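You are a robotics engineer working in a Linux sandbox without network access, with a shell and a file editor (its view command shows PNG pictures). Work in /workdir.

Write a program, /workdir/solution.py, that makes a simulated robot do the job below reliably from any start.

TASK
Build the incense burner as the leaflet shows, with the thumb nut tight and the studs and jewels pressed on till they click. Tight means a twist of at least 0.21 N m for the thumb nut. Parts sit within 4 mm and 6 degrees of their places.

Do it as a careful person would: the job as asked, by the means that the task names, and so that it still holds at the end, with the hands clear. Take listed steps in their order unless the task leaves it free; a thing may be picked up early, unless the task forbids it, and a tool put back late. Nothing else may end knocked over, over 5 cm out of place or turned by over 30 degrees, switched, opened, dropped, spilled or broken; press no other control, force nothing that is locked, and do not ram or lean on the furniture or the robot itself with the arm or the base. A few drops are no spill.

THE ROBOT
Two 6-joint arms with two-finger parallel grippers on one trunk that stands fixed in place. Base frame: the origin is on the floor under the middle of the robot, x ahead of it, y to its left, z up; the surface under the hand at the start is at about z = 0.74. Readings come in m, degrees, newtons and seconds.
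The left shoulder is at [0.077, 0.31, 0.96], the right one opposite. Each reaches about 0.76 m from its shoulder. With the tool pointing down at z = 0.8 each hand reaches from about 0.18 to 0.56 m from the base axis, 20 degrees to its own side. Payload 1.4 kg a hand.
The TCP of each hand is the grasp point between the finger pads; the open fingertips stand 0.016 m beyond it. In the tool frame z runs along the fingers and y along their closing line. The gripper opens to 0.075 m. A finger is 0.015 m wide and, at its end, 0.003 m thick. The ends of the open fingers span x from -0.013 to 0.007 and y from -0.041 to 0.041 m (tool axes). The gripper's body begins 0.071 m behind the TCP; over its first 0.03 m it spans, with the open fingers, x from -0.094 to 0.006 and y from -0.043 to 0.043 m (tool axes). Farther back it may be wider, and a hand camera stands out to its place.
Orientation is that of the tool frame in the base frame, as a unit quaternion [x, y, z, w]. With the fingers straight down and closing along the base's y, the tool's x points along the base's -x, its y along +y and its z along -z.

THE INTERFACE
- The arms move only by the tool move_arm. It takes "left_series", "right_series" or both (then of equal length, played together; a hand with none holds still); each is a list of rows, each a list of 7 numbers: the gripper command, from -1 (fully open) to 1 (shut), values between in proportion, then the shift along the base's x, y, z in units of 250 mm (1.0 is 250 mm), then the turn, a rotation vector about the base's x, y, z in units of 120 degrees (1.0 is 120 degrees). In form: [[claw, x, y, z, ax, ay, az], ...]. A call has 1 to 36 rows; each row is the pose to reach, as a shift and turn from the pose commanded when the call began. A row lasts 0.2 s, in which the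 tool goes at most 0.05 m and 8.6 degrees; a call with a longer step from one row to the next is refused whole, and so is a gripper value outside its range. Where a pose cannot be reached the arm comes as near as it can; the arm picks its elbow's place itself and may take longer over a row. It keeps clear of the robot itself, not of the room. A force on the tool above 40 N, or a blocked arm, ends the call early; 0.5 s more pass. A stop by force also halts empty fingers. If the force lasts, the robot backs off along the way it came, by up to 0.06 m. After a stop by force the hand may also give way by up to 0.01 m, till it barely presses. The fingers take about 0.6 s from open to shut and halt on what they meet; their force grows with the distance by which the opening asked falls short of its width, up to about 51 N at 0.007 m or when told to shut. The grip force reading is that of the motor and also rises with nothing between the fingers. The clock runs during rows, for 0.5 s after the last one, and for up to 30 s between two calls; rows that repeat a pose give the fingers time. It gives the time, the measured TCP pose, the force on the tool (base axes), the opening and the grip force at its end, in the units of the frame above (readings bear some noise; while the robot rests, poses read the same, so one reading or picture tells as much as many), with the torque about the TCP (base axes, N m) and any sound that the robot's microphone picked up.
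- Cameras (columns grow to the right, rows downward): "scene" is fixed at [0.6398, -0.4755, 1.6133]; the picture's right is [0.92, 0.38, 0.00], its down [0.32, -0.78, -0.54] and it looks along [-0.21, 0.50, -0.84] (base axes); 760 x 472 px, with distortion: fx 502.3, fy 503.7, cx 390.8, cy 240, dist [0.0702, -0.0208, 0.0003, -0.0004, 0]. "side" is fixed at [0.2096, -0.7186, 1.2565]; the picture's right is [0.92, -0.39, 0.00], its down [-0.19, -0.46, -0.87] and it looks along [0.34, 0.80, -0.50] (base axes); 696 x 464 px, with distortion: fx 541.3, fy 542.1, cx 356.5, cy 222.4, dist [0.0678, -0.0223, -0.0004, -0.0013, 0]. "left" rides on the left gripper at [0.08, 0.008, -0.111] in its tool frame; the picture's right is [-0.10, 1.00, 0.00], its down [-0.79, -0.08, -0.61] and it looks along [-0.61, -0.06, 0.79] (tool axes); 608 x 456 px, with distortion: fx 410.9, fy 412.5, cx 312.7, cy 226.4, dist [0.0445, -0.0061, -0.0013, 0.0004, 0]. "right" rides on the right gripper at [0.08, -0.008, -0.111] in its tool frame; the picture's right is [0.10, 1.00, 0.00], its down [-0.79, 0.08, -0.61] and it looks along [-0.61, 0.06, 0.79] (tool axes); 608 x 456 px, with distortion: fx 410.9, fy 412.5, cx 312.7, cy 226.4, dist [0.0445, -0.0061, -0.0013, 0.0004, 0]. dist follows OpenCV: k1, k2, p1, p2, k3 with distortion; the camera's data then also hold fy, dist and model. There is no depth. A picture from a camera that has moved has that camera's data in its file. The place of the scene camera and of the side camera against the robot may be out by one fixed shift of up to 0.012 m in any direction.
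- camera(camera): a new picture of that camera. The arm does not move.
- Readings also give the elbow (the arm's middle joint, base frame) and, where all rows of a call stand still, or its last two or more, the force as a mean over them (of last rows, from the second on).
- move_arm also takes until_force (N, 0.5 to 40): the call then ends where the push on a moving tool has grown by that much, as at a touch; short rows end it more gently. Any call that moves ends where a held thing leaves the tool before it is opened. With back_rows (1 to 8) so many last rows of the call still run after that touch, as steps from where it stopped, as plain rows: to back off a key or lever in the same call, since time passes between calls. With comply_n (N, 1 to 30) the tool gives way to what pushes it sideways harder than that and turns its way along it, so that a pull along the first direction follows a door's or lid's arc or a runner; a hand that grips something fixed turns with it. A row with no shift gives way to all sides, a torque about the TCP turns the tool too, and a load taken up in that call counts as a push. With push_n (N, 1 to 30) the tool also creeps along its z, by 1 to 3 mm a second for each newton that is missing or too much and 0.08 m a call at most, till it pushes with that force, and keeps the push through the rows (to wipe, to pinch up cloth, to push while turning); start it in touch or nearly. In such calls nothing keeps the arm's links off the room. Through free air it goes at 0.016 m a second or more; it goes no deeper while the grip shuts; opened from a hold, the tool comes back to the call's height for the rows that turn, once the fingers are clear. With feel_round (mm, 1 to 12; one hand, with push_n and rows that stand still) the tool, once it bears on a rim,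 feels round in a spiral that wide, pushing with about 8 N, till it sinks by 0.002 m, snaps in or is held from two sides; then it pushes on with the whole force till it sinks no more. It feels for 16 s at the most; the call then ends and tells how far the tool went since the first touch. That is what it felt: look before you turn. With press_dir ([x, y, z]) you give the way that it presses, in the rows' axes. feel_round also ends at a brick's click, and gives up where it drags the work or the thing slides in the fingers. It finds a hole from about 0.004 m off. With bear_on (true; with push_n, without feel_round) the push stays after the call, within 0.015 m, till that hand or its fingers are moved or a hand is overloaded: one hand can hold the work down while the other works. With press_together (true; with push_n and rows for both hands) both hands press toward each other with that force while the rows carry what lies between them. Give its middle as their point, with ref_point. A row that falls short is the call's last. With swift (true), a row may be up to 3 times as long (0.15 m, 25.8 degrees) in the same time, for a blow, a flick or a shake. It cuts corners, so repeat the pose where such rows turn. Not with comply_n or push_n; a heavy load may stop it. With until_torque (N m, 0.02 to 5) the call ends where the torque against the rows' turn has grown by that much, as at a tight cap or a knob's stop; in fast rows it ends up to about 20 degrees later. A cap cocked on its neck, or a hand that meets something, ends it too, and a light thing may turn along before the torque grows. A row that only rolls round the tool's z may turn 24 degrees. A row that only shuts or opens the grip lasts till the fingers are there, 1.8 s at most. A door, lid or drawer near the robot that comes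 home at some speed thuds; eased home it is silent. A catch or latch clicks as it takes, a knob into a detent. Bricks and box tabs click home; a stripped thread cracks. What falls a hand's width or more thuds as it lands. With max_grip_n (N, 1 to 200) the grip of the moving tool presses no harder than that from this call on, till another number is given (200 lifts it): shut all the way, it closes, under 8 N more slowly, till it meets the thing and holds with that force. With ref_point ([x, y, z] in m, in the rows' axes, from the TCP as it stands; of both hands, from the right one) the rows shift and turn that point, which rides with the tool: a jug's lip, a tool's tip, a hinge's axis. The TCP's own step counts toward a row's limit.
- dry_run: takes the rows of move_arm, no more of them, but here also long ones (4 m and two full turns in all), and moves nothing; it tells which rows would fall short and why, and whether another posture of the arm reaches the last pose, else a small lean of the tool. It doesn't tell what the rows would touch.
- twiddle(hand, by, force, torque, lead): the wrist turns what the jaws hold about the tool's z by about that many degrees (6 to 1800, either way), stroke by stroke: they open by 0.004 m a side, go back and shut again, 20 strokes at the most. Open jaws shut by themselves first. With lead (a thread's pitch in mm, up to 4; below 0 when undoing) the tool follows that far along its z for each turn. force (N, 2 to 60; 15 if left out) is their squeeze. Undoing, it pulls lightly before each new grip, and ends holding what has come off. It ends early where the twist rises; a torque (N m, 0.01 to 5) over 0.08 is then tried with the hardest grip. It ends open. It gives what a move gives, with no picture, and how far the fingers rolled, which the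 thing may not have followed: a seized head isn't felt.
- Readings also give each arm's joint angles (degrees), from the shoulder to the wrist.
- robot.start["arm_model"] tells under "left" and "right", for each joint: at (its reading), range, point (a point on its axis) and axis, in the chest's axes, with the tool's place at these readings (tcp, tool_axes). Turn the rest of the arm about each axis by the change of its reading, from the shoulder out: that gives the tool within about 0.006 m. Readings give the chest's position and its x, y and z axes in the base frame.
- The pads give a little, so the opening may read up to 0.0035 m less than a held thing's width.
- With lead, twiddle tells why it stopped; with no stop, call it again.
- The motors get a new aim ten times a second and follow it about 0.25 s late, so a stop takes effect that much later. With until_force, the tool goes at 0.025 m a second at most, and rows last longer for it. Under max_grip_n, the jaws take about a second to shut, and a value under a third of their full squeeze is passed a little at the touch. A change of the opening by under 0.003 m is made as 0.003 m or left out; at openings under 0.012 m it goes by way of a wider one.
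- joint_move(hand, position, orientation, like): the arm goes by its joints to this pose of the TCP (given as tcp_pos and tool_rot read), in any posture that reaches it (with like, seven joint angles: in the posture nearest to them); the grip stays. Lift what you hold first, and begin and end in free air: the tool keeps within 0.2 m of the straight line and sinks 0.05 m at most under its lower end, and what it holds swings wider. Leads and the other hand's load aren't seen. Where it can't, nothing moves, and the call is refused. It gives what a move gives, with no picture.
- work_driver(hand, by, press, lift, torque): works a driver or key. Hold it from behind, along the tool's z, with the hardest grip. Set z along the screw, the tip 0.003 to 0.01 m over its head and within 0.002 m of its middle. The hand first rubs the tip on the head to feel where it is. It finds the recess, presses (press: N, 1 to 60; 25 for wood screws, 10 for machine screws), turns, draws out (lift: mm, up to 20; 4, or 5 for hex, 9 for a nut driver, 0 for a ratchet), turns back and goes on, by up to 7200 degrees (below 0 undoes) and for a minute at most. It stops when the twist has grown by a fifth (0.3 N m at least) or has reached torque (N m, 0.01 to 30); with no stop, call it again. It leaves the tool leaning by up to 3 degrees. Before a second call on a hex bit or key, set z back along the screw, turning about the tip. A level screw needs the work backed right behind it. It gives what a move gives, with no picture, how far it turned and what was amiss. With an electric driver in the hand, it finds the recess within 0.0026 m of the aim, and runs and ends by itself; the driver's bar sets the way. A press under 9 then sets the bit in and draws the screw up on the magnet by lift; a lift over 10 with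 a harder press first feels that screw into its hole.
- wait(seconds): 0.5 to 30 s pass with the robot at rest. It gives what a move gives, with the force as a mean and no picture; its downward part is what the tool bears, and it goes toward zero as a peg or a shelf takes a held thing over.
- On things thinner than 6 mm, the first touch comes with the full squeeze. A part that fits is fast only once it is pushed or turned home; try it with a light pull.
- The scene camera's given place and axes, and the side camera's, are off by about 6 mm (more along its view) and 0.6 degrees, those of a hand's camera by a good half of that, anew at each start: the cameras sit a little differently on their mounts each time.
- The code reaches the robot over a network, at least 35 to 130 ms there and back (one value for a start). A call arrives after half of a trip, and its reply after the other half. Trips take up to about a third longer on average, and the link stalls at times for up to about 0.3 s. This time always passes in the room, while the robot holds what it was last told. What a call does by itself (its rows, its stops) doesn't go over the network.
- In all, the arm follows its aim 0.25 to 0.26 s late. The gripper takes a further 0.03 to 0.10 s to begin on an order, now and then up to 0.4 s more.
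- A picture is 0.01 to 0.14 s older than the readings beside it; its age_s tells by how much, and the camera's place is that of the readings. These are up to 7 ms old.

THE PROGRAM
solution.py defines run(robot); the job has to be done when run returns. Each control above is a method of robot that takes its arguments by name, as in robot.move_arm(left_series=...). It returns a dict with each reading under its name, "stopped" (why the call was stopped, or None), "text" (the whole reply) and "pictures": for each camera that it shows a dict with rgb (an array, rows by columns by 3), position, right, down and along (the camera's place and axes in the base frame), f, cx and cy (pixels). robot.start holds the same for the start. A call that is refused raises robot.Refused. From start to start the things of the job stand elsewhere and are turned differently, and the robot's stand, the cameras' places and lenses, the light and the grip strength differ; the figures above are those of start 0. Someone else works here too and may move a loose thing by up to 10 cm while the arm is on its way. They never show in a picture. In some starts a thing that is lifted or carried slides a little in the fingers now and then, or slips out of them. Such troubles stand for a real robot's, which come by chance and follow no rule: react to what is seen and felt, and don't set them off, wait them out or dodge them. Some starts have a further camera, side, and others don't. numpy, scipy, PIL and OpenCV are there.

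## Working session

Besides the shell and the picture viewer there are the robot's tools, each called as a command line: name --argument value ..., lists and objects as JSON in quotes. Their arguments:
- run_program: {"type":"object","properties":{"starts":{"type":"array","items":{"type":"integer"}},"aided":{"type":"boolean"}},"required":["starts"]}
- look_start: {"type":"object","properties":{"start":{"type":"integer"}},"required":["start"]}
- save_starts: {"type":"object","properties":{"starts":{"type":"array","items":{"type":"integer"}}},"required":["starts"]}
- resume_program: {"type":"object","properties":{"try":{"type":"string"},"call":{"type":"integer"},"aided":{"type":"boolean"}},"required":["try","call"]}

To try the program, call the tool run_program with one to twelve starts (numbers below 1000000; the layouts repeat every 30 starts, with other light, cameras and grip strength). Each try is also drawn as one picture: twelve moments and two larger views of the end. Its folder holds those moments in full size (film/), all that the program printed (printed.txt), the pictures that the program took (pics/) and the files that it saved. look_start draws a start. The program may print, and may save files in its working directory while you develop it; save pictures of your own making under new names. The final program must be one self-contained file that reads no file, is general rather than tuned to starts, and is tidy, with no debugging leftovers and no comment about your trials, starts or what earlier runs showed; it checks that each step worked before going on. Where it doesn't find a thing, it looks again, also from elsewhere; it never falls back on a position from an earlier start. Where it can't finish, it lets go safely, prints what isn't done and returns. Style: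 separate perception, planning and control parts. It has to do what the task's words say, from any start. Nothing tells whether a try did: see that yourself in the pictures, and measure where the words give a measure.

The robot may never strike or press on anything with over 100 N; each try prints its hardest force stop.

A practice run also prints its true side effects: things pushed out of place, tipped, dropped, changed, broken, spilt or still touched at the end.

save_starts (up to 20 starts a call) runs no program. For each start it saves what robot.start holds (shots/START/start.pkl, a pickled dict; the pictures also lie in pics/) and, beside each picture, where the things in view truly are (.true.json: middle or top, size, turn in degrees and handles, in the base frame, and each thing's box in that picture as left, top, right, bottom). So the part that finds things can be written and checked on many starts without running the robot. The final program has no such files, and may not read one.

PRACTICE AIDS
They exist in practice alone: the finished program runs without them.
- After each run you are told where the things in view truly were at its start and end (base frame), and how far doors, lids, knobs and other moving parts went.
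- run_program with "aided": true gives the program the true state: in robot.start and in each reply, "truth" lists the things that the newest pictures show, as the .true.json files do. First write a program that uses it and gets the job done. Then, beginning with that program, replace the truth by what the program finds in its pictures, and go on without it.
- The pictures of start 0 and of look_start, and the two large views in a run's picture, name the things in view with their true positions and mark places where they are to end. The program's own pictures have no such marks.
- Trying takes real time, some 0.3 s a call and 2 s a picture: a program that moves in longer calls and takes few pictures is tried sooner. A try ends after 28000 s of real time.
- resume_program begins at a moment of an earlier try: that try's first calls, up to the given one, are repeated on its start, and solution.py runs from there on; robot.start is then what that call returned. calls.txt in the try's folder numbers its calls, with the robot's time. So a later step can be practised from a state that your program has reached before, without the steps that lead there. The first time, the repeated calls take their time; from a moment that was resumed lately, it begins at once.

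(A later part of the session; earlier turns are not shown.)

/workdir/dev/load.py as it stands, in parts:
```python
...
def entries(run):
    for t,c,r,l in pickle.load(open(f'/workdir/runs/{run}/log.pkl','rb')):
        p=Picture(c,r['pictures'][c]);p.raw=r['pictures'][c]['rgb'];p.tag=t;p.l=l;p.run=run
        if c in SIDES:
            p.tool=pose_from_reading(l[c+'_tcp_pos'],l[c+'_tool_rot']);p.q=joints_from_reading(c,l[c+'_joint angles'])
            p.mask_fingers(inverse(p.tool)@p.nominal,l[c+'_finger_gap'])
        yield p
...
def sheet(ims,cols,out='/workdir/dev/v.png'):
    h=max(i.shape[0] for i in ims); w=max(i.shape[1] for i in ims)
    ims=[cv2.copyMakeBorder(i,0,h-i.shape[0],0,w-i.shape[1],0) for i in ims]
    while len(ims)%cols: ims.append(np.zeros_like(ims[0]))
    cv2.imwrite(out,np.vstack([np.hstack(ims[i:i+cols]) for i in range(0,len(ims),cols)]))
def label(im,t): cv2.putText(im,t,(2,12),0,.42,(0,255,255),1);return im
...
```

```bash
cd /workdir && cat dev/load.py dev/dims.py dev/base0.py dev/viewplan.py dev/e4.py
```

```text
import glob,pickle,time,sys
for f in sorted(glob.glob('/workdir/src/*.py')): exec(compile(open(f).read(),f,'exec'))
np.set_printoptions(precision=2,suppress=True,linewidth=200)
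def entries(run):
    for t,c,r,l in pickle.load(open(f'/workdir/runs/{run}/log.pkl','rb')):
        p=Picture(c,r['pictures'][c]);p.raw=r['pictures'][c]['rgb'];p.tag=t;p.l=l;p.run=run
        if c in SIDES:
            p.tool=pose_from_reading(l[c+'_tcp_pos'],l[c+'_tool_rot']);p.q=joints_from_reading(c,l[c+'_joint angles'])
            p.mask_fingers(inverse(p.tool)@p.nominal,l[c+'_finger_gap'])
        yield p
def draw(p,pix,sc=3,pad=12,size=None,cols=None):
    lo=np.maximum(pix.min(0)-pad,0).astype(int);hi=np.minimum(pix.max(0)+pad,[p.width,p.height]).astype(int)
    if size: sc=size/max(hi-lo)
    im=(255*(np.clip(p.rgb[lo[1]:hi[1],lo[0]:hi[0],::-1],0,255)/255.)**.65).astype(np.uint8)
    im=cv2.resize(im,None,fx=sc,fy=sc,interpolation=cv2.INTER_CUBIC)
    for i,u in enumerate((pix-lo+.5)*sc-.5): cv2.circle(im,(int(u[0]*16),int(u[1]*16)),14,(0,255,0) if cols is None or cols[i] else (0,0,255),-1,cv2.LINE_AA,4)
    return im
def sheet(ims,cols,out='/workdir/dev/v.png'):
    h=max(i.shape[0] for i in ims); w=max(i.shape[1] for i in ims)
    ims=[cv2.copyMakeBorder(i,0,h-i.shape[0],0,w-i.shape[1],0) for i in ims]
    while len(ims)%cols: ims.append(np.zeros_like(ims[0]))
    cv2.imwrite(out,np.vstack([np.hstack(ims[i:i+cols]) for i in range(0,len(ims),cols)]))
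def label(im,t): cv2.putText(im,t,(2,12),0,.42,(0,255,255),1);return im
RUNS6=['006_start%d'%s for s in (0,1,3,7,9,17,21,44)]
exec(open('/workdir/dev/dims.py').read())
def viewer(p,shape):
    def at(T):
        m=shape.outline(inverse(T)[:3,3]);k=p.shows(apply(T,m[0]));return [c[k] for c in m]
    return at
def true_pose(t):
    n=NAMES[t['name']];c=t['centre']
    return shift(c[0],c[1],c[2]-t['size'][2]/2 if abs(c[2]-t['size'][2]/2-.74)>.002 else .74)@turn_z(t['yaw'])
def cam_prior(p,cam,T,sd=spread(4,2.5),own=spread(1,1)):
    L=lever(T[:3,3]-p.tool[:3,3]);C=L@np.diag(sd**2)@L.T+np.diag(own**2);A=twist_axes(cam[:3,:3].T);return A@C@A.T
# parametric shapes for measuring
D0=dict(
foot=dict(lz=7.2,tp=69.6,tz=20,pb=47.3,pt=16,ptz=44,h=58,hr=3,pr=33.7,pl=5.5,prad=2,rw=5.3,sq=143.5,tr=2.8),
stud=dict(pr=2.7,pl=10,cz=7.5,tip=.7),
jewel=dict(bz=8,g0=6.5,g1=3.5),
band=dict(ri=9.5,c=3,ci=2),
bead=dict(ri=9,r0=15,r1=19.5,r2=23),
neck=dict(ri=9,r0=19,r1=19,z0=12),
capital=dict(z0=10,b=22,b1=22,h=5.7),
washer=dict(ri=3.5),
nut=dict(ri=3,r=14.3),
body=dict(b=31,w=6,m=88,n0=22,n1=34,wz=45,wr=11),
liner=dict(b=26,t=29,w=1.2,tw=17,tt=1.5),
grate=dict(z0=3,k=5.5,k1=5.5),
lid=dict(s=26,z0=6,z1=8,p=6,z2=33,k=8,z3=37,z4=48,k1=2),
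strip=dict(w=15,l=80,h=12),
)
def make(n,d):
    g=type('G',(),d)
    if n=='foot':
        sl=math.degrees(math.atan2(g.ptz-g.tz,g.pb-g.pt));pz=g.tz+(g.pb-g.pr)*math.tan(math.radians(sl))
        return Shape(n,[Solid('square',WOOD,[(0,0),(72,0),(72,g.lz),(g.tp,g.lz),(g.tp,g.tz),(g.pb,g.tz),(g.pt,g.ptz),(0,g.ptz)]),rod('square',GREY,g.rw,g.ptz,g.sq),rod('round',GREY,g.tr,g.sq,164),rod('round',BRASS,g.prad,0,g.pl,pose=at_mm(g.pr,0,pz)@turn_y(sl),fourfold=True)],[(circle(g.hr,at_mm(g.h,g.h,g.tz)),UP)],90)
    if n=='stud': return Shape(n,[Solid('round',BRASS,[(0,-10),(g.pr,-10),(g.pr,g.pl-10),(7,g.pl-10),(7,g.cz),(g.tip,12),(0,12)])])
    if n=='jewel': return Shape(n,[rod('round',BRASS,8,0,g.bz),Solid('round',RED,[(0,g.bz),(g.g0,g.bz),(g.g1,12),(0,12)])])
    if n=='band': return Shape(n,[Solid('round',BRASS,[(cx+r*math.cos(math.radians(a)),cz+r*math.sin(math.radians(a))) for cx,cz,r,a0 in [(19-g.c,g.c,g.c,-90),(19-g.c,10-g.c,g.c,0),(g.ri+g.ci,10-g.ci,g.ci,90),(g.ri+g.ci,g.ci,g.ci,180)] for a in (a0,a0+30,a0+60,a0+90)])])
    if n=='bead': return Shape(n,[Solid('round',CREAM,[(g.ri,0),(g.r0,0),(g.r1,4),(g.r2,10),(24,16),(g.r2,22),(g.r1,28),(g.r0,32),(g.ri,32)])])
    if n=='neck': return Shape(n,[Solid('round',WOOD,[(g.ri,0),(g.r0,0),(g.r1,g.z0),(28,g.z0),(28,24),(g.ri,24)])])
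    if n=='capital': return Shape(n,[Solid('square',WOOD,[(g.h,0),(42,0),(42,g.z0),(g.b,g.z0),(g.b1,26),(g.h,26)])],period=90)
    if n=='washer': return Shape(n,[rod('round',GREY,13,0,6,g.ri)])
    if n=='nut': return Shape(n,[rod('round',GREY,g.r,0,15,g.ri)])
    if n=='body':
        o=lambda z:g.b+(43.5-g.b)*z/100
        rim=lambda w:np.array([(o(100)-w,-o(100)+w,100),(o(100)-w,-g.n1,100),(o(g.m)-w,-g.n0,g.m),(o(g.m)-w,g.n0,g.m),(o(100)-w,g.n1,100),(o(100)-w,o(100)-w,100)])*MM
        return Shape(n,[Solid('square',CREAM,[(g.b-g.w,0),(g.b,0),(o(g.m),g.m),(o(g.m)-g.w,g.m)]),rod('square',CREAM,3,g.m,99,pose=at_mm(39.5,36,0),stretch=3.5,fourfold=True,outlined=False)],[(rim(0),UP),(rim(g.w),UP)],90,(g.m-1)*MM)
    if n=='liner': return Shape(n,[Solid('square',BRASS,[(0,0),(g.b,0),(g.t,36),(g.t-g.w,36),(g.b-g.w,2),(0,2)]),rod('square',BRASS,(44-g.t)/2,36-g.tt,36,pose=at_mm((44+g.t)/2,0,0),stretch=g.tw-(44-g.t)/2,fourfold=True)],period=90)
    if n=='grate': return Shape(n,[Solid('round',GREY,[(0,0),(21,0),(21,g.z0),(g.k,g.z0),(g.k1,21),(0,21)])])
    if n=='lid': return Shape(n,[Solid('square',BRASS,[(0,0),(g.s,0),(g.s,g.z0),(30.5,g.z0),(30.5,g.z1),(g.p,g.z2),(0,g.z2)]),Solid('round',BRASS,[(0,g.z2),(4,g.z2),(g.k,g.z3),(g.k,g.z4),(g.k1,53),(0,53)])],period=90)
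    if n=='strip': return Shape(n,[rod('square',CREAM,g.w,0,g.h,stretch=g.l-g.w)],period=180)
NAMES={'burner foot':'foot','brass band':'band','turned bead':'bead','flared neck':'neck','square capital':'capital','thick washer':'washer','burner body':'body','brass liner':'liner','iron grate':'grate','pierced lid':'lid','thumb nut':'nut','brass corner stud':'stud','red jewel':'jewel'}
import numpy as np, pickle, time, math
from scipy.spatial.transform import Rotation as Rot
np.set_printoptions(precision=4,suppress=True,linewidth=200)
DOWN=np.diag([-1.,1,-1])
def Rz(a):
    c,s=math.cos(math.radians(a)),math.sin(math.radians(a)); return np.array([[c,-s,0],[s,c,0],[0,0,1.]])
def Ry(a):
    c,s=math.cos(math.radians(a)),math.sin(math.radians(a)); return np.array([[c,0,s],[0,1.,0],[-s,0,c]])
def Rx(a):
    c,s=math.cos(math.radians(a)),math.sin(math.radians(a)); return np.array([[1.,0,0],[0,c,-s],[0,s,c]])
HOME=np.array([[0,0,1.],[0,1,0],[-1,0,0]])
LO=np.array([-148,-88,20,-88,-88,-118.]);HI=np.array([148,118,175,88,88,118.])
L1,L2,DL=0.264,math.hypot(.245,.06),math.degrees(math.atan2(.06,.245))
BY={'left':0.3,'right':-0.3}
def ik(h,p,R):
    W=p-0.1663*R[:,2]-0.044*R[:,0]
    az=math.degrees(math.atan2(W[1]-BY[h],W[0]-.06))
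    z=Rz(-az)@R[:,2]
    yaw=math.degrees(math.asin(np.clip(z[1],-1,1)));ph=math.degrees(math.atan2(-z[2],z[0]))
    M=(Rz(az)@Ry(ph)@Rz(yaw)@HOME).T@R
    roll=math.degrees(math.atan2(M[1,0],M[0,0]))
    r=math.hypot(W[0]-.06,W[1]-BY[h])-.02-.074*math.cos(math.radians(ph)); hh=W[2]-.96+.074*math.sin(math.radians(ph))
    c=(r*r+hh*hh-L1*L1-L2*L2)/(2*L1*L2)
    if abs(c)>1: return None
    b=math.acos(c)
    q2=math.degrees(math.atan2(r,hh)-math.atan2(L2*math.sin(b),L1+L2*c)); q4=math.degrees(b)+DL
    return np.array([az,q2,q4,ph-(q2+q4-90),yaw,roll])
def margin(q): return -99 if q is None else min((q-LO).min(),(HI-q).min())
def fk(h,q):
    A=Rz(q[0]);p=np.array([.06,BY[h],.96])+A@[.02,0,0]
    A=A@Ry(q[1]);p=p+A@[0,0,L1]
    A=A@Ry(q[2]-90);p=p+A@[.245,0,.06]
    A=A@Ry(q[3]);p=p+A@[.074,0,0]
    A=A@Rz(q[4])@HOME@Rz(q[5]);return p+A@[.044,0,.1663],A
def toq(h,j):
    s=-1 if h=='left' else 1
    return np.array([s*j[0],j[1],j[3],j[4],s*(90-j[5]),s*j[6]])
def tool(az,tilt): return Rz(az)@Ry(-tilt)@DOWN
def bearing(h,p): return math.degrees(math.atan2(p[1]-BY[h],p[0]-.06))
class Bot:
    def __init__(s,robot):
        s.r=robot; s.last=robot.start; s.claw={'left':-1,'right':-1}; s.log=[]; s.truth=robot.start.get('truth')
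    def pose(s,h):
        return np.array(s.last[h+'_tcp_pos']),Rot.from_quat(s.last[h+'_tool_rot']).as_matrix()
    def send(s,h,rows,**kw):
        rows=[[float(x) for x in r] for r in rows]
        s.last=s.r.move_arm(**{h+'_series':rows},**kw)
        return s.last
    def rel(s,h,d,rv=(0,0,0),claw=None,hold=1,step=0.045,astep=8,**kw):
        d=np.array(d,float); rv=np.array(rv,float)
        if claw is not None: s.claw[h]=claw
        n=max(1,int(np.ceil(max(np.linalg.norm(d)/step,np.linalg.norm(rv)/astep))))
        rows=[[s.claw[h],*(d*(i+1)/n/0.25),*(rv*(i+1)/n/120)] for i in range(n)]
        rows+=[rows[-1]]*hold
        return s.send(h,rows,**kw)
    def report(s,h,p,R):
        p0,R0=s.pose(h)
        print(h,'err',np.round((p0-p)*1000,1),np.round(Rot.from_matrix(R0@R.T).as_rotvec(degrees=True),2),s.last['stopped'],s.last[h+'_force'],s.last[h+'_joint angles'])
    def go(s,h,p,R,it=1,**kw):
        for i in range(it):
            p0,R0=s.pose(h)
            s.rel(h,np.array(p)-p0,Rot.from_matrix(R@R0.T).as_rotvec(degrees=True),**kw)
            s.report(h,p,R)
    def jgo(s,h,p,R):
        p=np.array(p,float);q1=ik(h,p,R); assert margin(q1)>0,(p,q1)
        while True:
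            p0,R0=s.pose(h);q0=toq(h,s.last[h+'_joint angles'])
            for n in range(1,200):
                P=[(p0,R0)]+[fk(h,q0+(q1-q0)*(i+1)/n) for i in range(n)]
                if all(np.linalg.norm(a[0]-b[0])<.04 and Rot.from_matrix(a[1].T@b[1]).magnitude()<.135 for a,b in zip(P,P[1:])): break
            rows=[[s.claw[h],*((a-p0)/.25),*(Rot.from_matrix(b@R0.T).as_rotvec(degrees=True)/120)] for a,b in P[1:]]
            s.send(h,rows[:16]+[rows[:16][-1]])
            if len(rows)<=16 or s.last['stopped']: break
        s.report(h,p,R)
    def pic(s,c,tag=''):
        r=s.r.camera(camera=c)
        s.log.append((tag,c,r,{k:v for k,v in s.last.items() if k!='pictures'}))
        return r
    def save(s): pickle.dump(s.log,open('log.pkl','wb'))
HP=np.array([[x,y,z] for x,z in [(0,.016),(-.02,-.03),(0,-.071),(-.094,-.071),(-.094,-.1),(-.05,-.071),(-.08,-.17),(0,-.17)] for y in (-.045,0,.045)]+[[.095,0,-.111],[.08,0,-.095],[.04,0,-.111]])
def plan_view(h,target,dirn,dist,seed=0,cone=15,zmin=.80,obst=()):
    rng=np.random.default_rng(seed);best=None
    target=np.array(target,float);dirn=np.array(dirn,float)/np.linalg.norm(dirn)
    cam=np.array([.08,.008*np.sign(BY[h]),-.111])
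    for i in range(6000):
        v=dirn+rng.normal(size=3)*np.radians(cone)/1.5; v/=np.linalg.norm(v)
        a=np.radians(rng.uniform(20,30));t=np.array([-np.sin(a),rng.uniform(-.1,.1),np.cos(a)]);t/=np.linalg.norm(t)
        R=(Rot.from_rotvec(v*rng.uniform(0,6.283))*Rot.align_vectors([v],[t])[0]).as_matrix()
        dd=dist*rng.uniform(1,1.6)
        p=target-v*dd-R@cam
        if margin(ik(h,p,R))<5: continue
        P=p+HP@R.T
        if P[:,2].min()<zmin or ((P-[.67,0,.74])@[-.87,0,.5]).min()<.02: continue
        if any(((np.hypot(P[:,0]-o[0],P[:,1]-o[1])<o[2])&(P[:,2]<o[3])).any() for o in obst): continue
        c=dd/dist+np.degrees(np.arccos(v@dirn))/cone*.2
        if best is None or c<best[0]: best=(c,p,R)
    return best
def run(robot):
    import sys
    sys.stdout=open('out.txt','w',buffering=1)
    b=Bot(robot)
    foot=np.array([t for t in b.truth if t['name']=='burner foot'][0]['centre'])
    def pol(h,r,a,z,t=0):
        a=a*np.sign(-BY[h]);return np.array([.06,BY[h],z])+Rz(a)@[r,0,0],tool(a,t)
    for h in BY:
        b.claw[h]=.97;b.jgo(h,*pol(h,.16,-5,.98))
    b.pic('scene','survey');b.pic('side','survey')
    rng=np.random.default_rng(int(abs(robot.start['left_tcp_pos'][0])*1e4))
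    def free(h,q):
        p,R=fk(h,q);P=p+HP@R.T
        return P[:,2].min()>.86 and P[:,0].max()<.68 and P[:,1].max()<.43 and not ((np.hypot(*(P-foot)[:,:2].T)<.07)&(P[:,2]<.94)).any()
    for h in BY:
        for i,(r,a,z) in enumerate([(.16,-5,.98),(.36,0,.97),(.36,35,.97),(.22,55,.98)]):
            if i: b.jgo(h,*pol(h,r,a,z))
            b.pic(h,'survey')
        home=ik(h,*pol(h,.22,55,.98));cam=np.array([.08,.008*np.sign(BY[h]),-.111])
        for k in range(7):
            q0=toq(h,b.last[h+'_joint angles'])
            for it in range(20000):
                v=rng.normal(size=3);v[2]=-abs(v[2]);v/=np.linalg.norm(v)
                a=np.radians(rng.uniform(24,30));t=np.array([-np.sin(a),0,np.cos(a)])
                R=(Rot.from_rotvec(v*rng.uniform(0,6.283))*Rot.align_vectors([v],[t])[0]).as_matrix()
                p=foot-[0,0,.05]-v*rng.uniform(.22,.3)-R@cam
                q=ik(h,p,R)
                if margin(q)<5 or R[2,2]>-.6 or abs(R[2,1])>.5: continue
                if abs(q[5]-[0,60,105,30,-40,-100,0][k])>15+it/200: continue
                if all(free(h,q0+(q-q0)*u) and free(h,home+(q-home)*u) for u in np.linspace(1,0.05,20)): break
            else: continue
            b.claw[h]=[-1,-1,-1,0,-.5,-1,.5][k]
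            b.jgo(h,p,R);b.pic(h,'foot')
        b.jgo(h,*pol(h,.22,55,.98));b.jgo(h,*pol(h,.16,-5,.98))
    pickle.dump(b.truth,open('truth.pkl','wb'))
    b.save()
```

View /workdir/start0/pics/000_scene.png

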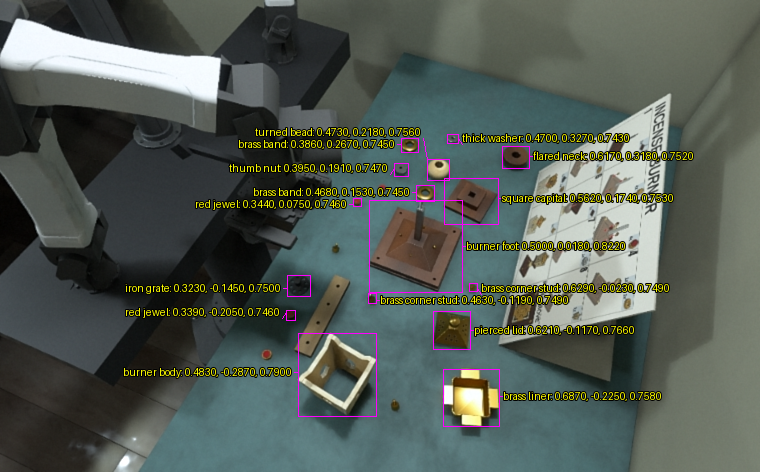

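```bash
cd /workdir && cat dev/fingers.py dev/footviews.py dev/errfield.py dev/mont.py dev/grid.py; cat shots/0/pics/000_scene.true.json | head -c 3500; ls shots/0 shots/0/pics
```

```text
exec(open('dev/load.py').read())
from scipy.optimize import least_squares
groups=[]
for run in RUNS6:
    E=list(entries(run))
    for h in SIDES:
        P=[p for p in E if p.name==h]
        P=[p for p in P if p.finger_gap>.07][:2]+[p for p in P if .01<p.finger_gap<.06][:2]
        m=np.mean([twist_between(P[0].mount,p.mount) for p in E if p.name==h],0)
        groups.append(dict(P=P,m=twisted(P[0].mount,m),d=np.zeros(6),run=run,h=h))
N=[14,4,1,8,12]
def model(F,gap):
    pts=[];tan=[]
    for s in (-1,1):
        C=(F+[0,gap/2,0])*[1,s,1]
        for i,n in enumerate(N):
            if i<2 and gap<.05: continue
            pts.append(C[i]+np.outer((np.arange(n)+.5)/n,C[i+1]-C[i]));tan.append(np.tile(unit(C[i+1]-C[i]),(n,1)))
    return np.concatenate(pts),np.concatenate(tan)
F0=FINGER_OUTLINE.copy();F=F0.copy()
for g in groups:
    best=None
    for dx,dy,dz in itertools.product(np.arange(-8,8.1,.7),np.arange(-6,6.1,.7),[-6,-3,0,3,6]):
        p=g['P'][0];d=np.r_[g['m'][:3,:3]@[dx,dy,dz]*MM,0,0,0];pts,tan=model(F,p.finger_gap)
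        o=Outline(p,inverse(twisted(g['m'],d)),pts,tan,pts*0);s=p.edge_strength(o.pixels,o.normals,np.arange(-2,3.)).max(1);s=(s/(s+.3)).mean()
        if best is None or s>best[0]: best=(s,d)
    g['d']=best[1]
for reach in [8,5,3,2,2]:
    obs=[]
    for g in groups:
        for p in g['P']:
            pts,tan=model(F,p.finger_gap);o=Outline(p,inverse(twisted(g['m'],g['d'])),pts,tan,pts*0);off,w=o.match(p,reach)
            obs.append((o.pixels+o.normals*off[:,None],o.normals,w))
    def res(x):
        Fx=F0+x[:18].reshape(6,3)*MM;out=[x[:18]/3,[(Fx[2,2]-.016)*1e3,(Fx[1,2]-.016)*1e3,Fx[1,1]*3e3,Fx[2,1]*3e3]];k=0
        for i,g in enumerate(groups):
            d=x[18+6*i:24+6*i];out.append(d/[3,3,3,4,4,4]);T=inverse(twisted(g['m'],d*MM))
            for p in g['P']:
                t,n,w=obs[k];k+=1
                out.append(((p.project(apply(T,model(Fx,p.finger_gap)[0]))-t)*n).sum(1)*w*1.5)
        return np.concatenate(out)
    s=least_squares(res,np.r_[(F-F0).ravel(),np.concatenate([g['d'] for g in groups])]/MM,loss='soft_l1',max_nfev=5)
    F=F0+s.x[:18].reshape(6,3)*MM
    for i,g in enumerate(groups): g['d']=s.x[18+6*i:24+6*i]*MM
    print(reach,np.sqrt(np.mean(s.fun**2))/1.5,np.median(np.abs(s.fun))/1.5)
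print(F/MM)
for g in groups: print(g['run'],g['h'],g['m'][:3,3]/MM,g['m'][:3,:3].T@g['d'][:3]/MM,np.degrees(g['m'][:3,:3].T@g['d'][3:]),[p.finger_gap for p in g['P']])
pickle.dump({(g['run'],g['h']):twisted(g['m'],g['d']) for g in groups},open('dev/mounts.pkl','wb'))
exec(open('dev/load.py').read())
M=pickle.load(open('dev/mounts.pkl','rb'))
foot=make('foot',D0['foot']);ims=[];out=[]
t0=time.time()
for run in RUNS6:
    T=true_pose([t for t in pickle.load(open(f'runs/{run}/truth.pkl','rb')) if t['name']=='burner foot'][0])
    for i,p in enumerate(entries(run)):
        if p.name not in SIDES: continue
        p.mask_fingers(M[run,p.name],p.finger_gap);cam=p.tool@p.mount
        if p.shows(apply(inverse(cam)@T,foot.cloud)).mean()<.5: continue
        f=fit_outline(p,viewer(p,foot),inverse(cam)@T,cam_prior(p,cam,T))
        if not f: continue
        out.append(dict(run=run,i=i,h=p.name,q=p.q,tool=p.tool,T=T,pose=f.pose,info=f.information,sup=f.support,mount=p.mount))
        ims.append((f.support,label(draw(p,f.outline.pixels,size=400,cols=f.weights*(abs(f.misses)<1)>.5),'%s %d %.2f %d'%(run,i,f.support,f.count))))
print((time.time()-t0)/len(out),len(out),np.percentile([o['sup'] for o in out],[0,5,25,50,100]))
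pickle.dump(out,open('dev/footviews.pkl','wb'))
ims.sort(key=lambda a:a[0]);sheet([i for s,i in ims[:4]+ims[20::25][:4]],4)
exec(open('dev/load.py').read())
np.set_printoptions(precision=1)
O=pickle.load(open('dev/footviews.pkl','rb'))
for o in O:
    if o['run'] not in ('006_start21','006_start7'): continue
    true=o['T']@inverse(o['pose'])@inverse(o['mount']);e=twist_between(o['tool'],true)
    print(o['run'][9:],o['h'][0],'%.2f'%o['sup'],o['q'].round().astype(int),'pos',e[:3]/MM,'rot',np.degrees(e[3:]),'dq',np.degrees(np.linalg.solve(arm_jacobian(o['h'],o['q']),e)))
import sys,cv2,numpy as np
# usage: mont.py out cols scale crop(x0,y0,x1,y1|-) files...
out,cols,sc,crop=sys.argv[1],int(sys.argv[2]),float(sys.argv[3]),sys.argv[4]
ims=[]
for f in sys.argv[5:]:
    im=cv2.imread(f)
    if crop!='-':
        x0,y0,x1,y1=map(int,crop.split(',')); im=im[y0:y1,x0:x1]
    im=cv2.resize(im,None,fx=sc,fy=sc,interpolation=cv2.INTER_CUBIC if sc>1 else cv2.INTER_AREA)
    cv2.putText(im,f.split('/')[-1][:-4],(3,14),0,0.5,(0,255,255),1)
    ims.append(im)
h=max(i.shape[0] for i in ims); w=max(i.shape[1] for i in ims)
ims=[cv2.copyMakeBorder(i,0,h-i.shape[0],0,w-i.shape[1],0) for i in ims]
while len(ims)%cols: ims.append(np.zeros_like(ims[0]))
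cv2.imwrite(out,np.vstack([np.hstack(ims[i:i+cols]) for i in range(0,len(ims),cols)]))
import sys,cv2,numpy as np
# grid.py out cols scale file:x0,y0,x1,y1 ...   (zoom with pixel ticks, gamma-lifted)
out,cols,sc=sys.argv[1],int(sys.argv[2]),float(sys.argv[3])
ims=[]
for a in sys.argv[4:]:
    f,c=a.split(':');x0,y0,x1,y1=map(int,c.split(','))
    im=cv2.imread(f)[y0:y1,x0:x1]
    im=(255*(im/255.)**0.6).astype(np.uint8)
    im=cv2.resize(im,None,fx=sc,fy=sc,interpolation=cv2.INTER_CUBIC)
    st=20 if sc<5 else 10
    for x in range((x0//st+1)*st,x1,st):
        X=int((x-x0+.5)*sc);cv2.putText(im,str(x),(X-12,12),0,0.4,(0,255,255),1)
        for y in range((y0//st+1)*st,y1,st): cv2.circle(im,(X,int((y-y0+.5)*sc)),1,(0,255,255),-1)
    for y in range((y0//st+1)*st,y1,st): cv2.putText(im,str(y),(0,int((y-y0+.5)*sc)+4),0,0.4,(0,255,255),1)
    ims.append(im)
h=max(i.shape[0] for i in ims); w=max(i.shape[1] for i in ims)
ims=[cv2.copyMakeBorder(i,0,h-i.shape[0],0,w-i.shape[1],0) for i in ims]
while len(ims)%cols: ims.append(np.zeros_like(ims[0]))
cv2.imwrite(out,np.vstack([np.hstack(ims[i:i+cols]) for i in range(0,len(ims),cols)]))
{"time_s": 0.0, "things": [{"name": "burner foot", "centre": [0.5, 0.018, 0.822], "size": [0.144, 0.144, 0.164], "yaw": -90.0, "tilt": 0, "foot_top_z": [0.74, 0.904], "box": [369, 200, 462, 292]}, {"name": "brass band", "centre": [0.386, 0.267, 0.745], "size": [0.038, 0.036, 0.01], "yaw": -54.0, "tilt": 0, "foot_top_z": [0.74, 0.75], "box": [401, 138, 418, 152]}, {"name": "turned bead", "centre": [0.473, 0.218, 0.756], "size": [0.048, 0.046, 0.032], "yaw": 84.0, "tilt": 0, "foot_top_z": [0.74, 0.772], "box": [427, 159, 449, 180]}, {"name": "brass band", "centre": [0.468, 0.153, 0.745], "size": [0.038, 0.036, 0.01], "yaw": -20.0, "tilt": 0, "foot_top_z":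 [0.74, 0.75], "box": [416, 185, 434, 201]}, {"name": "flared neck", "centre": [0.617, 0.318, 0.752], "size": [0.056, 0.053, 0.024], "yaw": -56.0, "tilt": 0, "foot_top_z": [0.74, 0.764], "box": [502, 146, 529, 168]}, {"name": "square capital", "centre": [0.562, 0.174, 0.753], "size": [0.084, 0.084, 0.026], "yaw": -98.0, "tilt": 0, "foot_top_z": [0.74, 0.766], "box": [444, 178, 498, 224]}, {"name": "thick washer", "centre": [0.47, 0.327, 0.743], "size": [0.026, 0.025, 0.006], "yaw": -98.0, "tilt": 0, "foot_top_z": [0.74, 0.746], "box": [447, 134, 458, 143]}, {"name": "burner body", "centre": [0.483, -0.287, 0.79], "size": [0.087, 0.087, 0.1], "yaw": 172.0, "tilt": 0, "foot_top_z": [0.74, 0.84], "box": [298, 333, 376, 416]}, {"name": "brass liner", "centre": [0.687, -0.225, 0.758], "size": [0.088, 0.088, 0.036], "yaw": -71.0, "tilt": 0, "foot_top_z": [0.74, 0.776], "box": [443, 369, 499, 426]}, {"name": "iron grate", "centre": [0.323, -0.145, 0.75], "size": [0.042, 0.042, 0.021], "yaw": -74.0, "tilt": 0, "foot_top_z": [0.74, 0.761], "box": [287, 275, 310, 296]}, {"name": "pierced lid", "centre": [0.621, -0.117, 0.766], "size": [0.061, 0.061, 0.053], "yaw": 13.0, "tilt": 0, "foot_top_z": [0.74, 0.793], "box": [433, 311, 470, 349]}, {"name": "thumb nut", "centre": [0.395, 0.191, 0.747], "size": [0.029, 0.029, 0.015], "yaw": -48.0, "tilt": 0, "foot_top_z": [0.74, 0.755], "box": [394, 163, 408, 176]}, {"name": "brass corner stud", "centre": [0.463, -0.119, 0.749], "size": [0.014, 0.014, 0.022], "yaw": -60.0, "tilt": 145, "foot_top_z": [0.736, 0.763], "box": [368, 293, 376, 303]}, {"name": "red jewel", "centre": [0.344, 0.075, 0.746], "size": [0.016, 0.015, 0.012], "yaw": 11.0, "tilt": 0, "foot_top_z": [0.74, 0.752], "box": [353, 198, 361, 206]}, {"name": "brass corner stud", "centre":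 [0.629, -0.023, 0.749], "size": [0.014, 0.014, 0.022], "yaw": 75.0, "tilt": 145, "foot_top_z": [0.736, 0.763], "box": [469, 283, 477, 291]}, {"name": "red jewel", "centre": [0.339, -0.205, 0.746], "size": [0.016, 0.015, 0.012], "yaw": -173.0, "tilt": 0, "foot_top_z": [0.74, 0.752], "box": [286, 310, 295, 320]}]}shots/0:
pics
start.pkl

shots/0/pics:
000_left.json
000_left.png
000_left.true.json
000_right.json
000_right.png
000_right.true.json
000_scene.json
000_scene.png
000_scene.true.json
000_side.json
000_side.png
000_side.true.json
```

```bash
cd /workdir && cat > dev/t2.py <<'E'
exec(open('dev/load.py').read())
ims=[]
for i,p in enumerate(entries('004_start0')):
    print(i,p.tag,p.name,getattr(p,'finger_gap',None))
    if p.name in SIDES and not p.tag.startswith('leaf'):
        ims.append(label(cv2.resize((255*(p.raw[:,:,::-1]/255.)**.7).astype(np.uint8),None,fx=.66,fy=.66,interpolation=cv2.INTER_AREA),'%d %s'%(i,p.tag)))
sheet(ims,4)
E
python3 dev/t2.py; ls runs/003_start0/pics runs/005_start0/pics
```

```text
0 leaf left 0.0749
1 leaf left 0.0749
2 leaf left 0.0749
3 leaf left 0.0749
4 leaf left 0.0749
5 leaf left 0.0749
6 foot right 0.0749
7 foottop right 0.0749
8 footc right 0.0749
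9 rod right 0.0749
10 stud right 0.0749
11 jewel right 0.0749
12 body right 0.0749
13 body right 0.0749
14 lid right 0.0749
15 liner right 0.0749
16 cap left 0.0749
17 neck left 0.0749
18 bead left 0.0749
19 nut left 0.0749
20  side None
21  right 0.0749
22  side None
23  right 0.0
24  side None
25  side None
26  right 0.0381
runs/003_start0/pics:
000_left.json
000_left.png
000_right.json
000_right.png
000_scene.json
000_scene.png
000_side.json
000_side.png
004_left.json
004_left.png
008_left.json
008_left.png
011_left.json
011_left.png
014_left.json
014_left.png
019_left.json
019_left.png
022_left.json
022_left.png
025_left.json
025_left.png
030_left.json
030_left.png
033_left.json
033_left.png

runs/005_start0/pics:
000_left.json
000_left.png
000_right.json
000_right.png
000_scene.json
000_scene.png
000_side.json
000_side.png
066_right.json
066_right.png
081_right.json
081_right.png
082_side.json
082_side.png
095_right.json
095_right.png
```

View /workdir/dev/v.png

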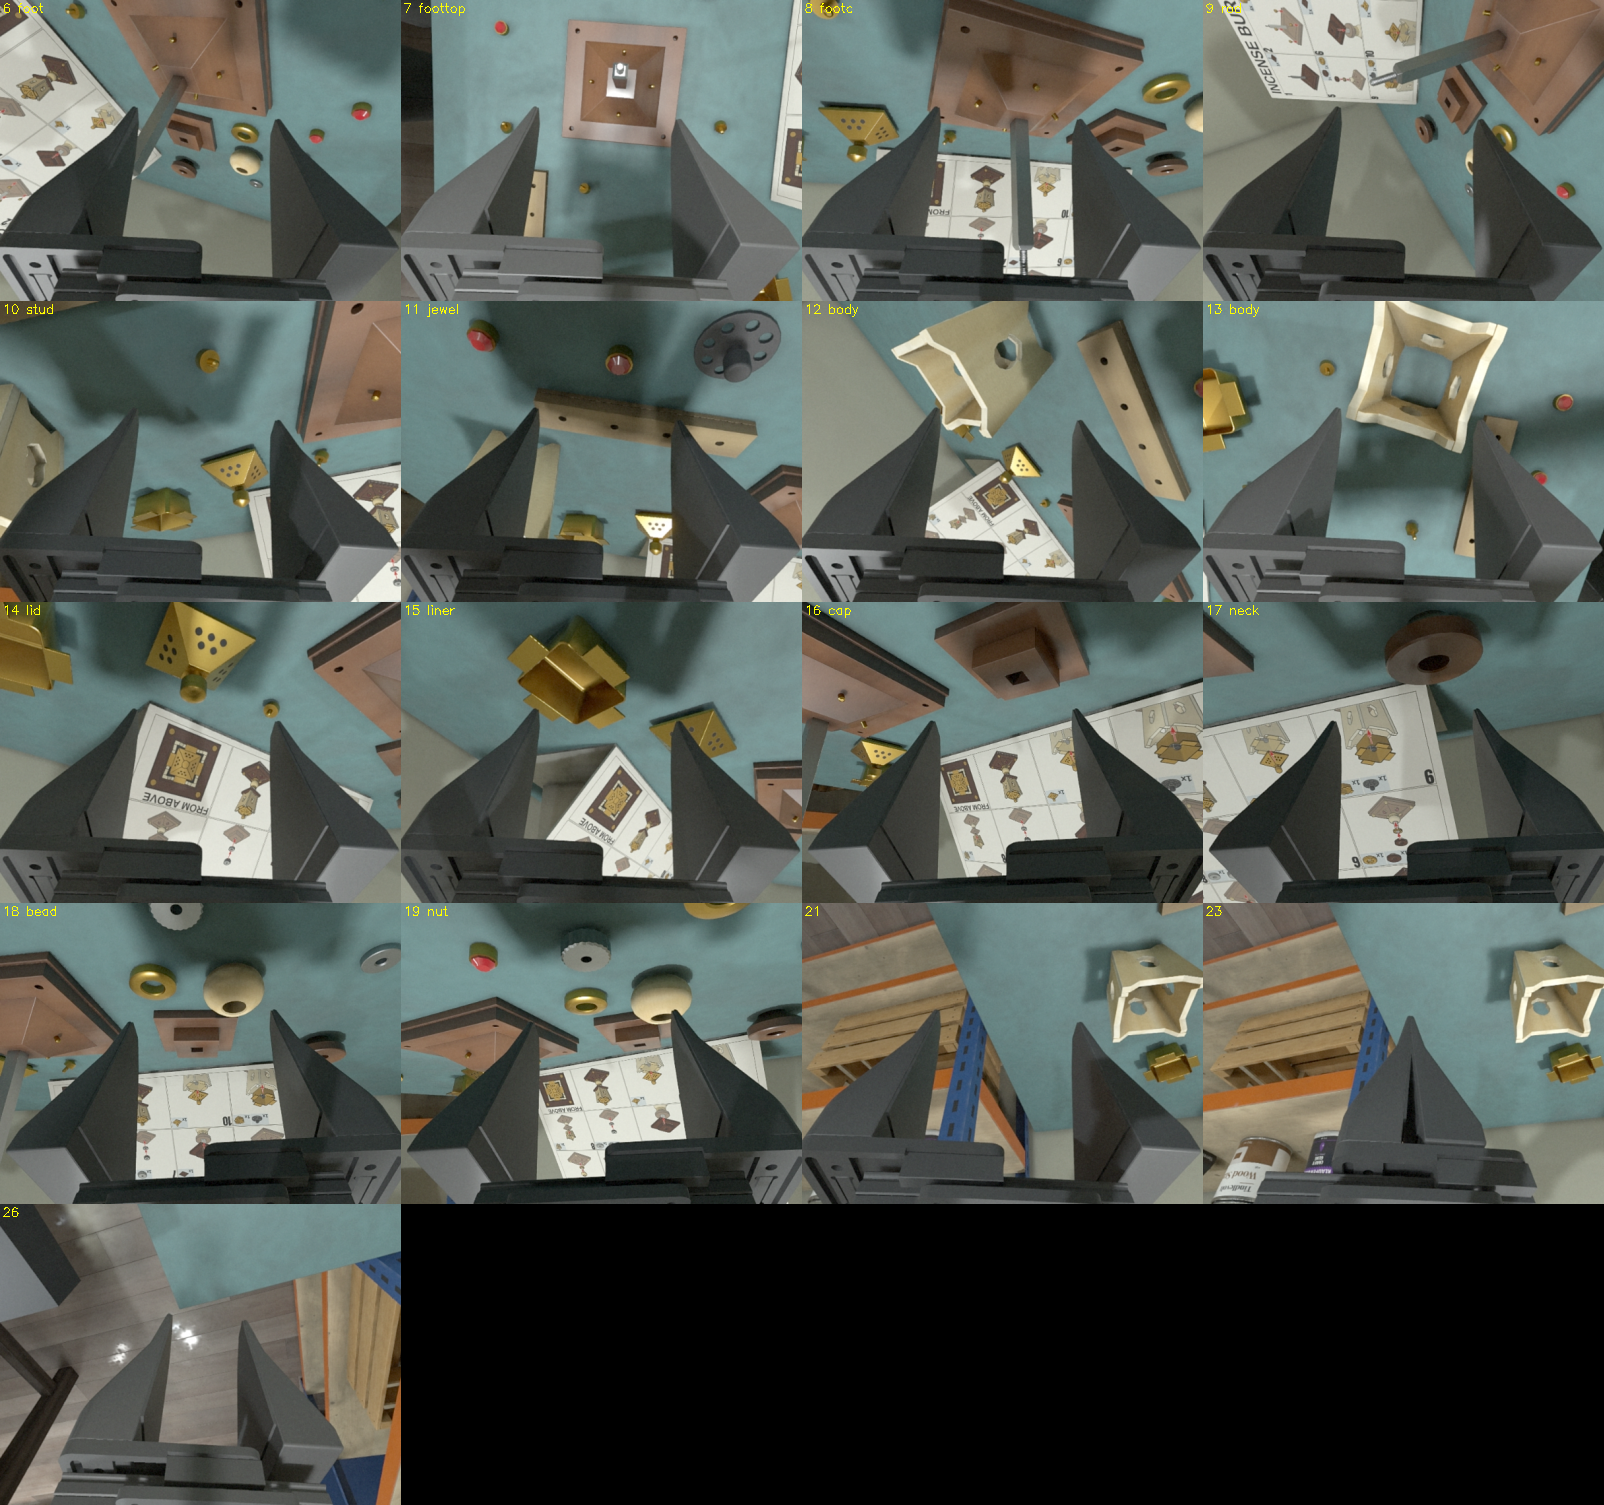

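```bash
cd /workdir && cat > dev/t2.py <<'E'
exec(open('dev/load.py').read())
E=list(entries('004_start0'))
def crop(i,x,y,r):
    x,y=int(x/.66),int(y/.66);im=cv2.getRectSubPix(np.ascontiguousarray(E[i].raw[:,:,::-1]),(2*r,2*r),(x,y))
    return cv2.resize((255*(im[::-1,::-1]/255.)**.6).astype(np.uint8),(380,380),interpolation=cv2.INTER_CUBIC)
sheet([crop(10,208,60,28),crop(10,320,157,20),crop(14,270,107,20),crop(19,82,55,32),crop(11,82,35,34),crop(11,335,45,75),crop(19,185,48,50),crop(18,380,58,40),crop(18,153,80,45),crop(18,234,85,58),crop(17,230,45,85),crop(18,322,147,45),crop(14,200,50,95),crop(10,233,175,58),crop(10,163,210,58),crop(15,168,70,100)],4)
E
python3 dev/t2.py
```

```text
(no output)
```

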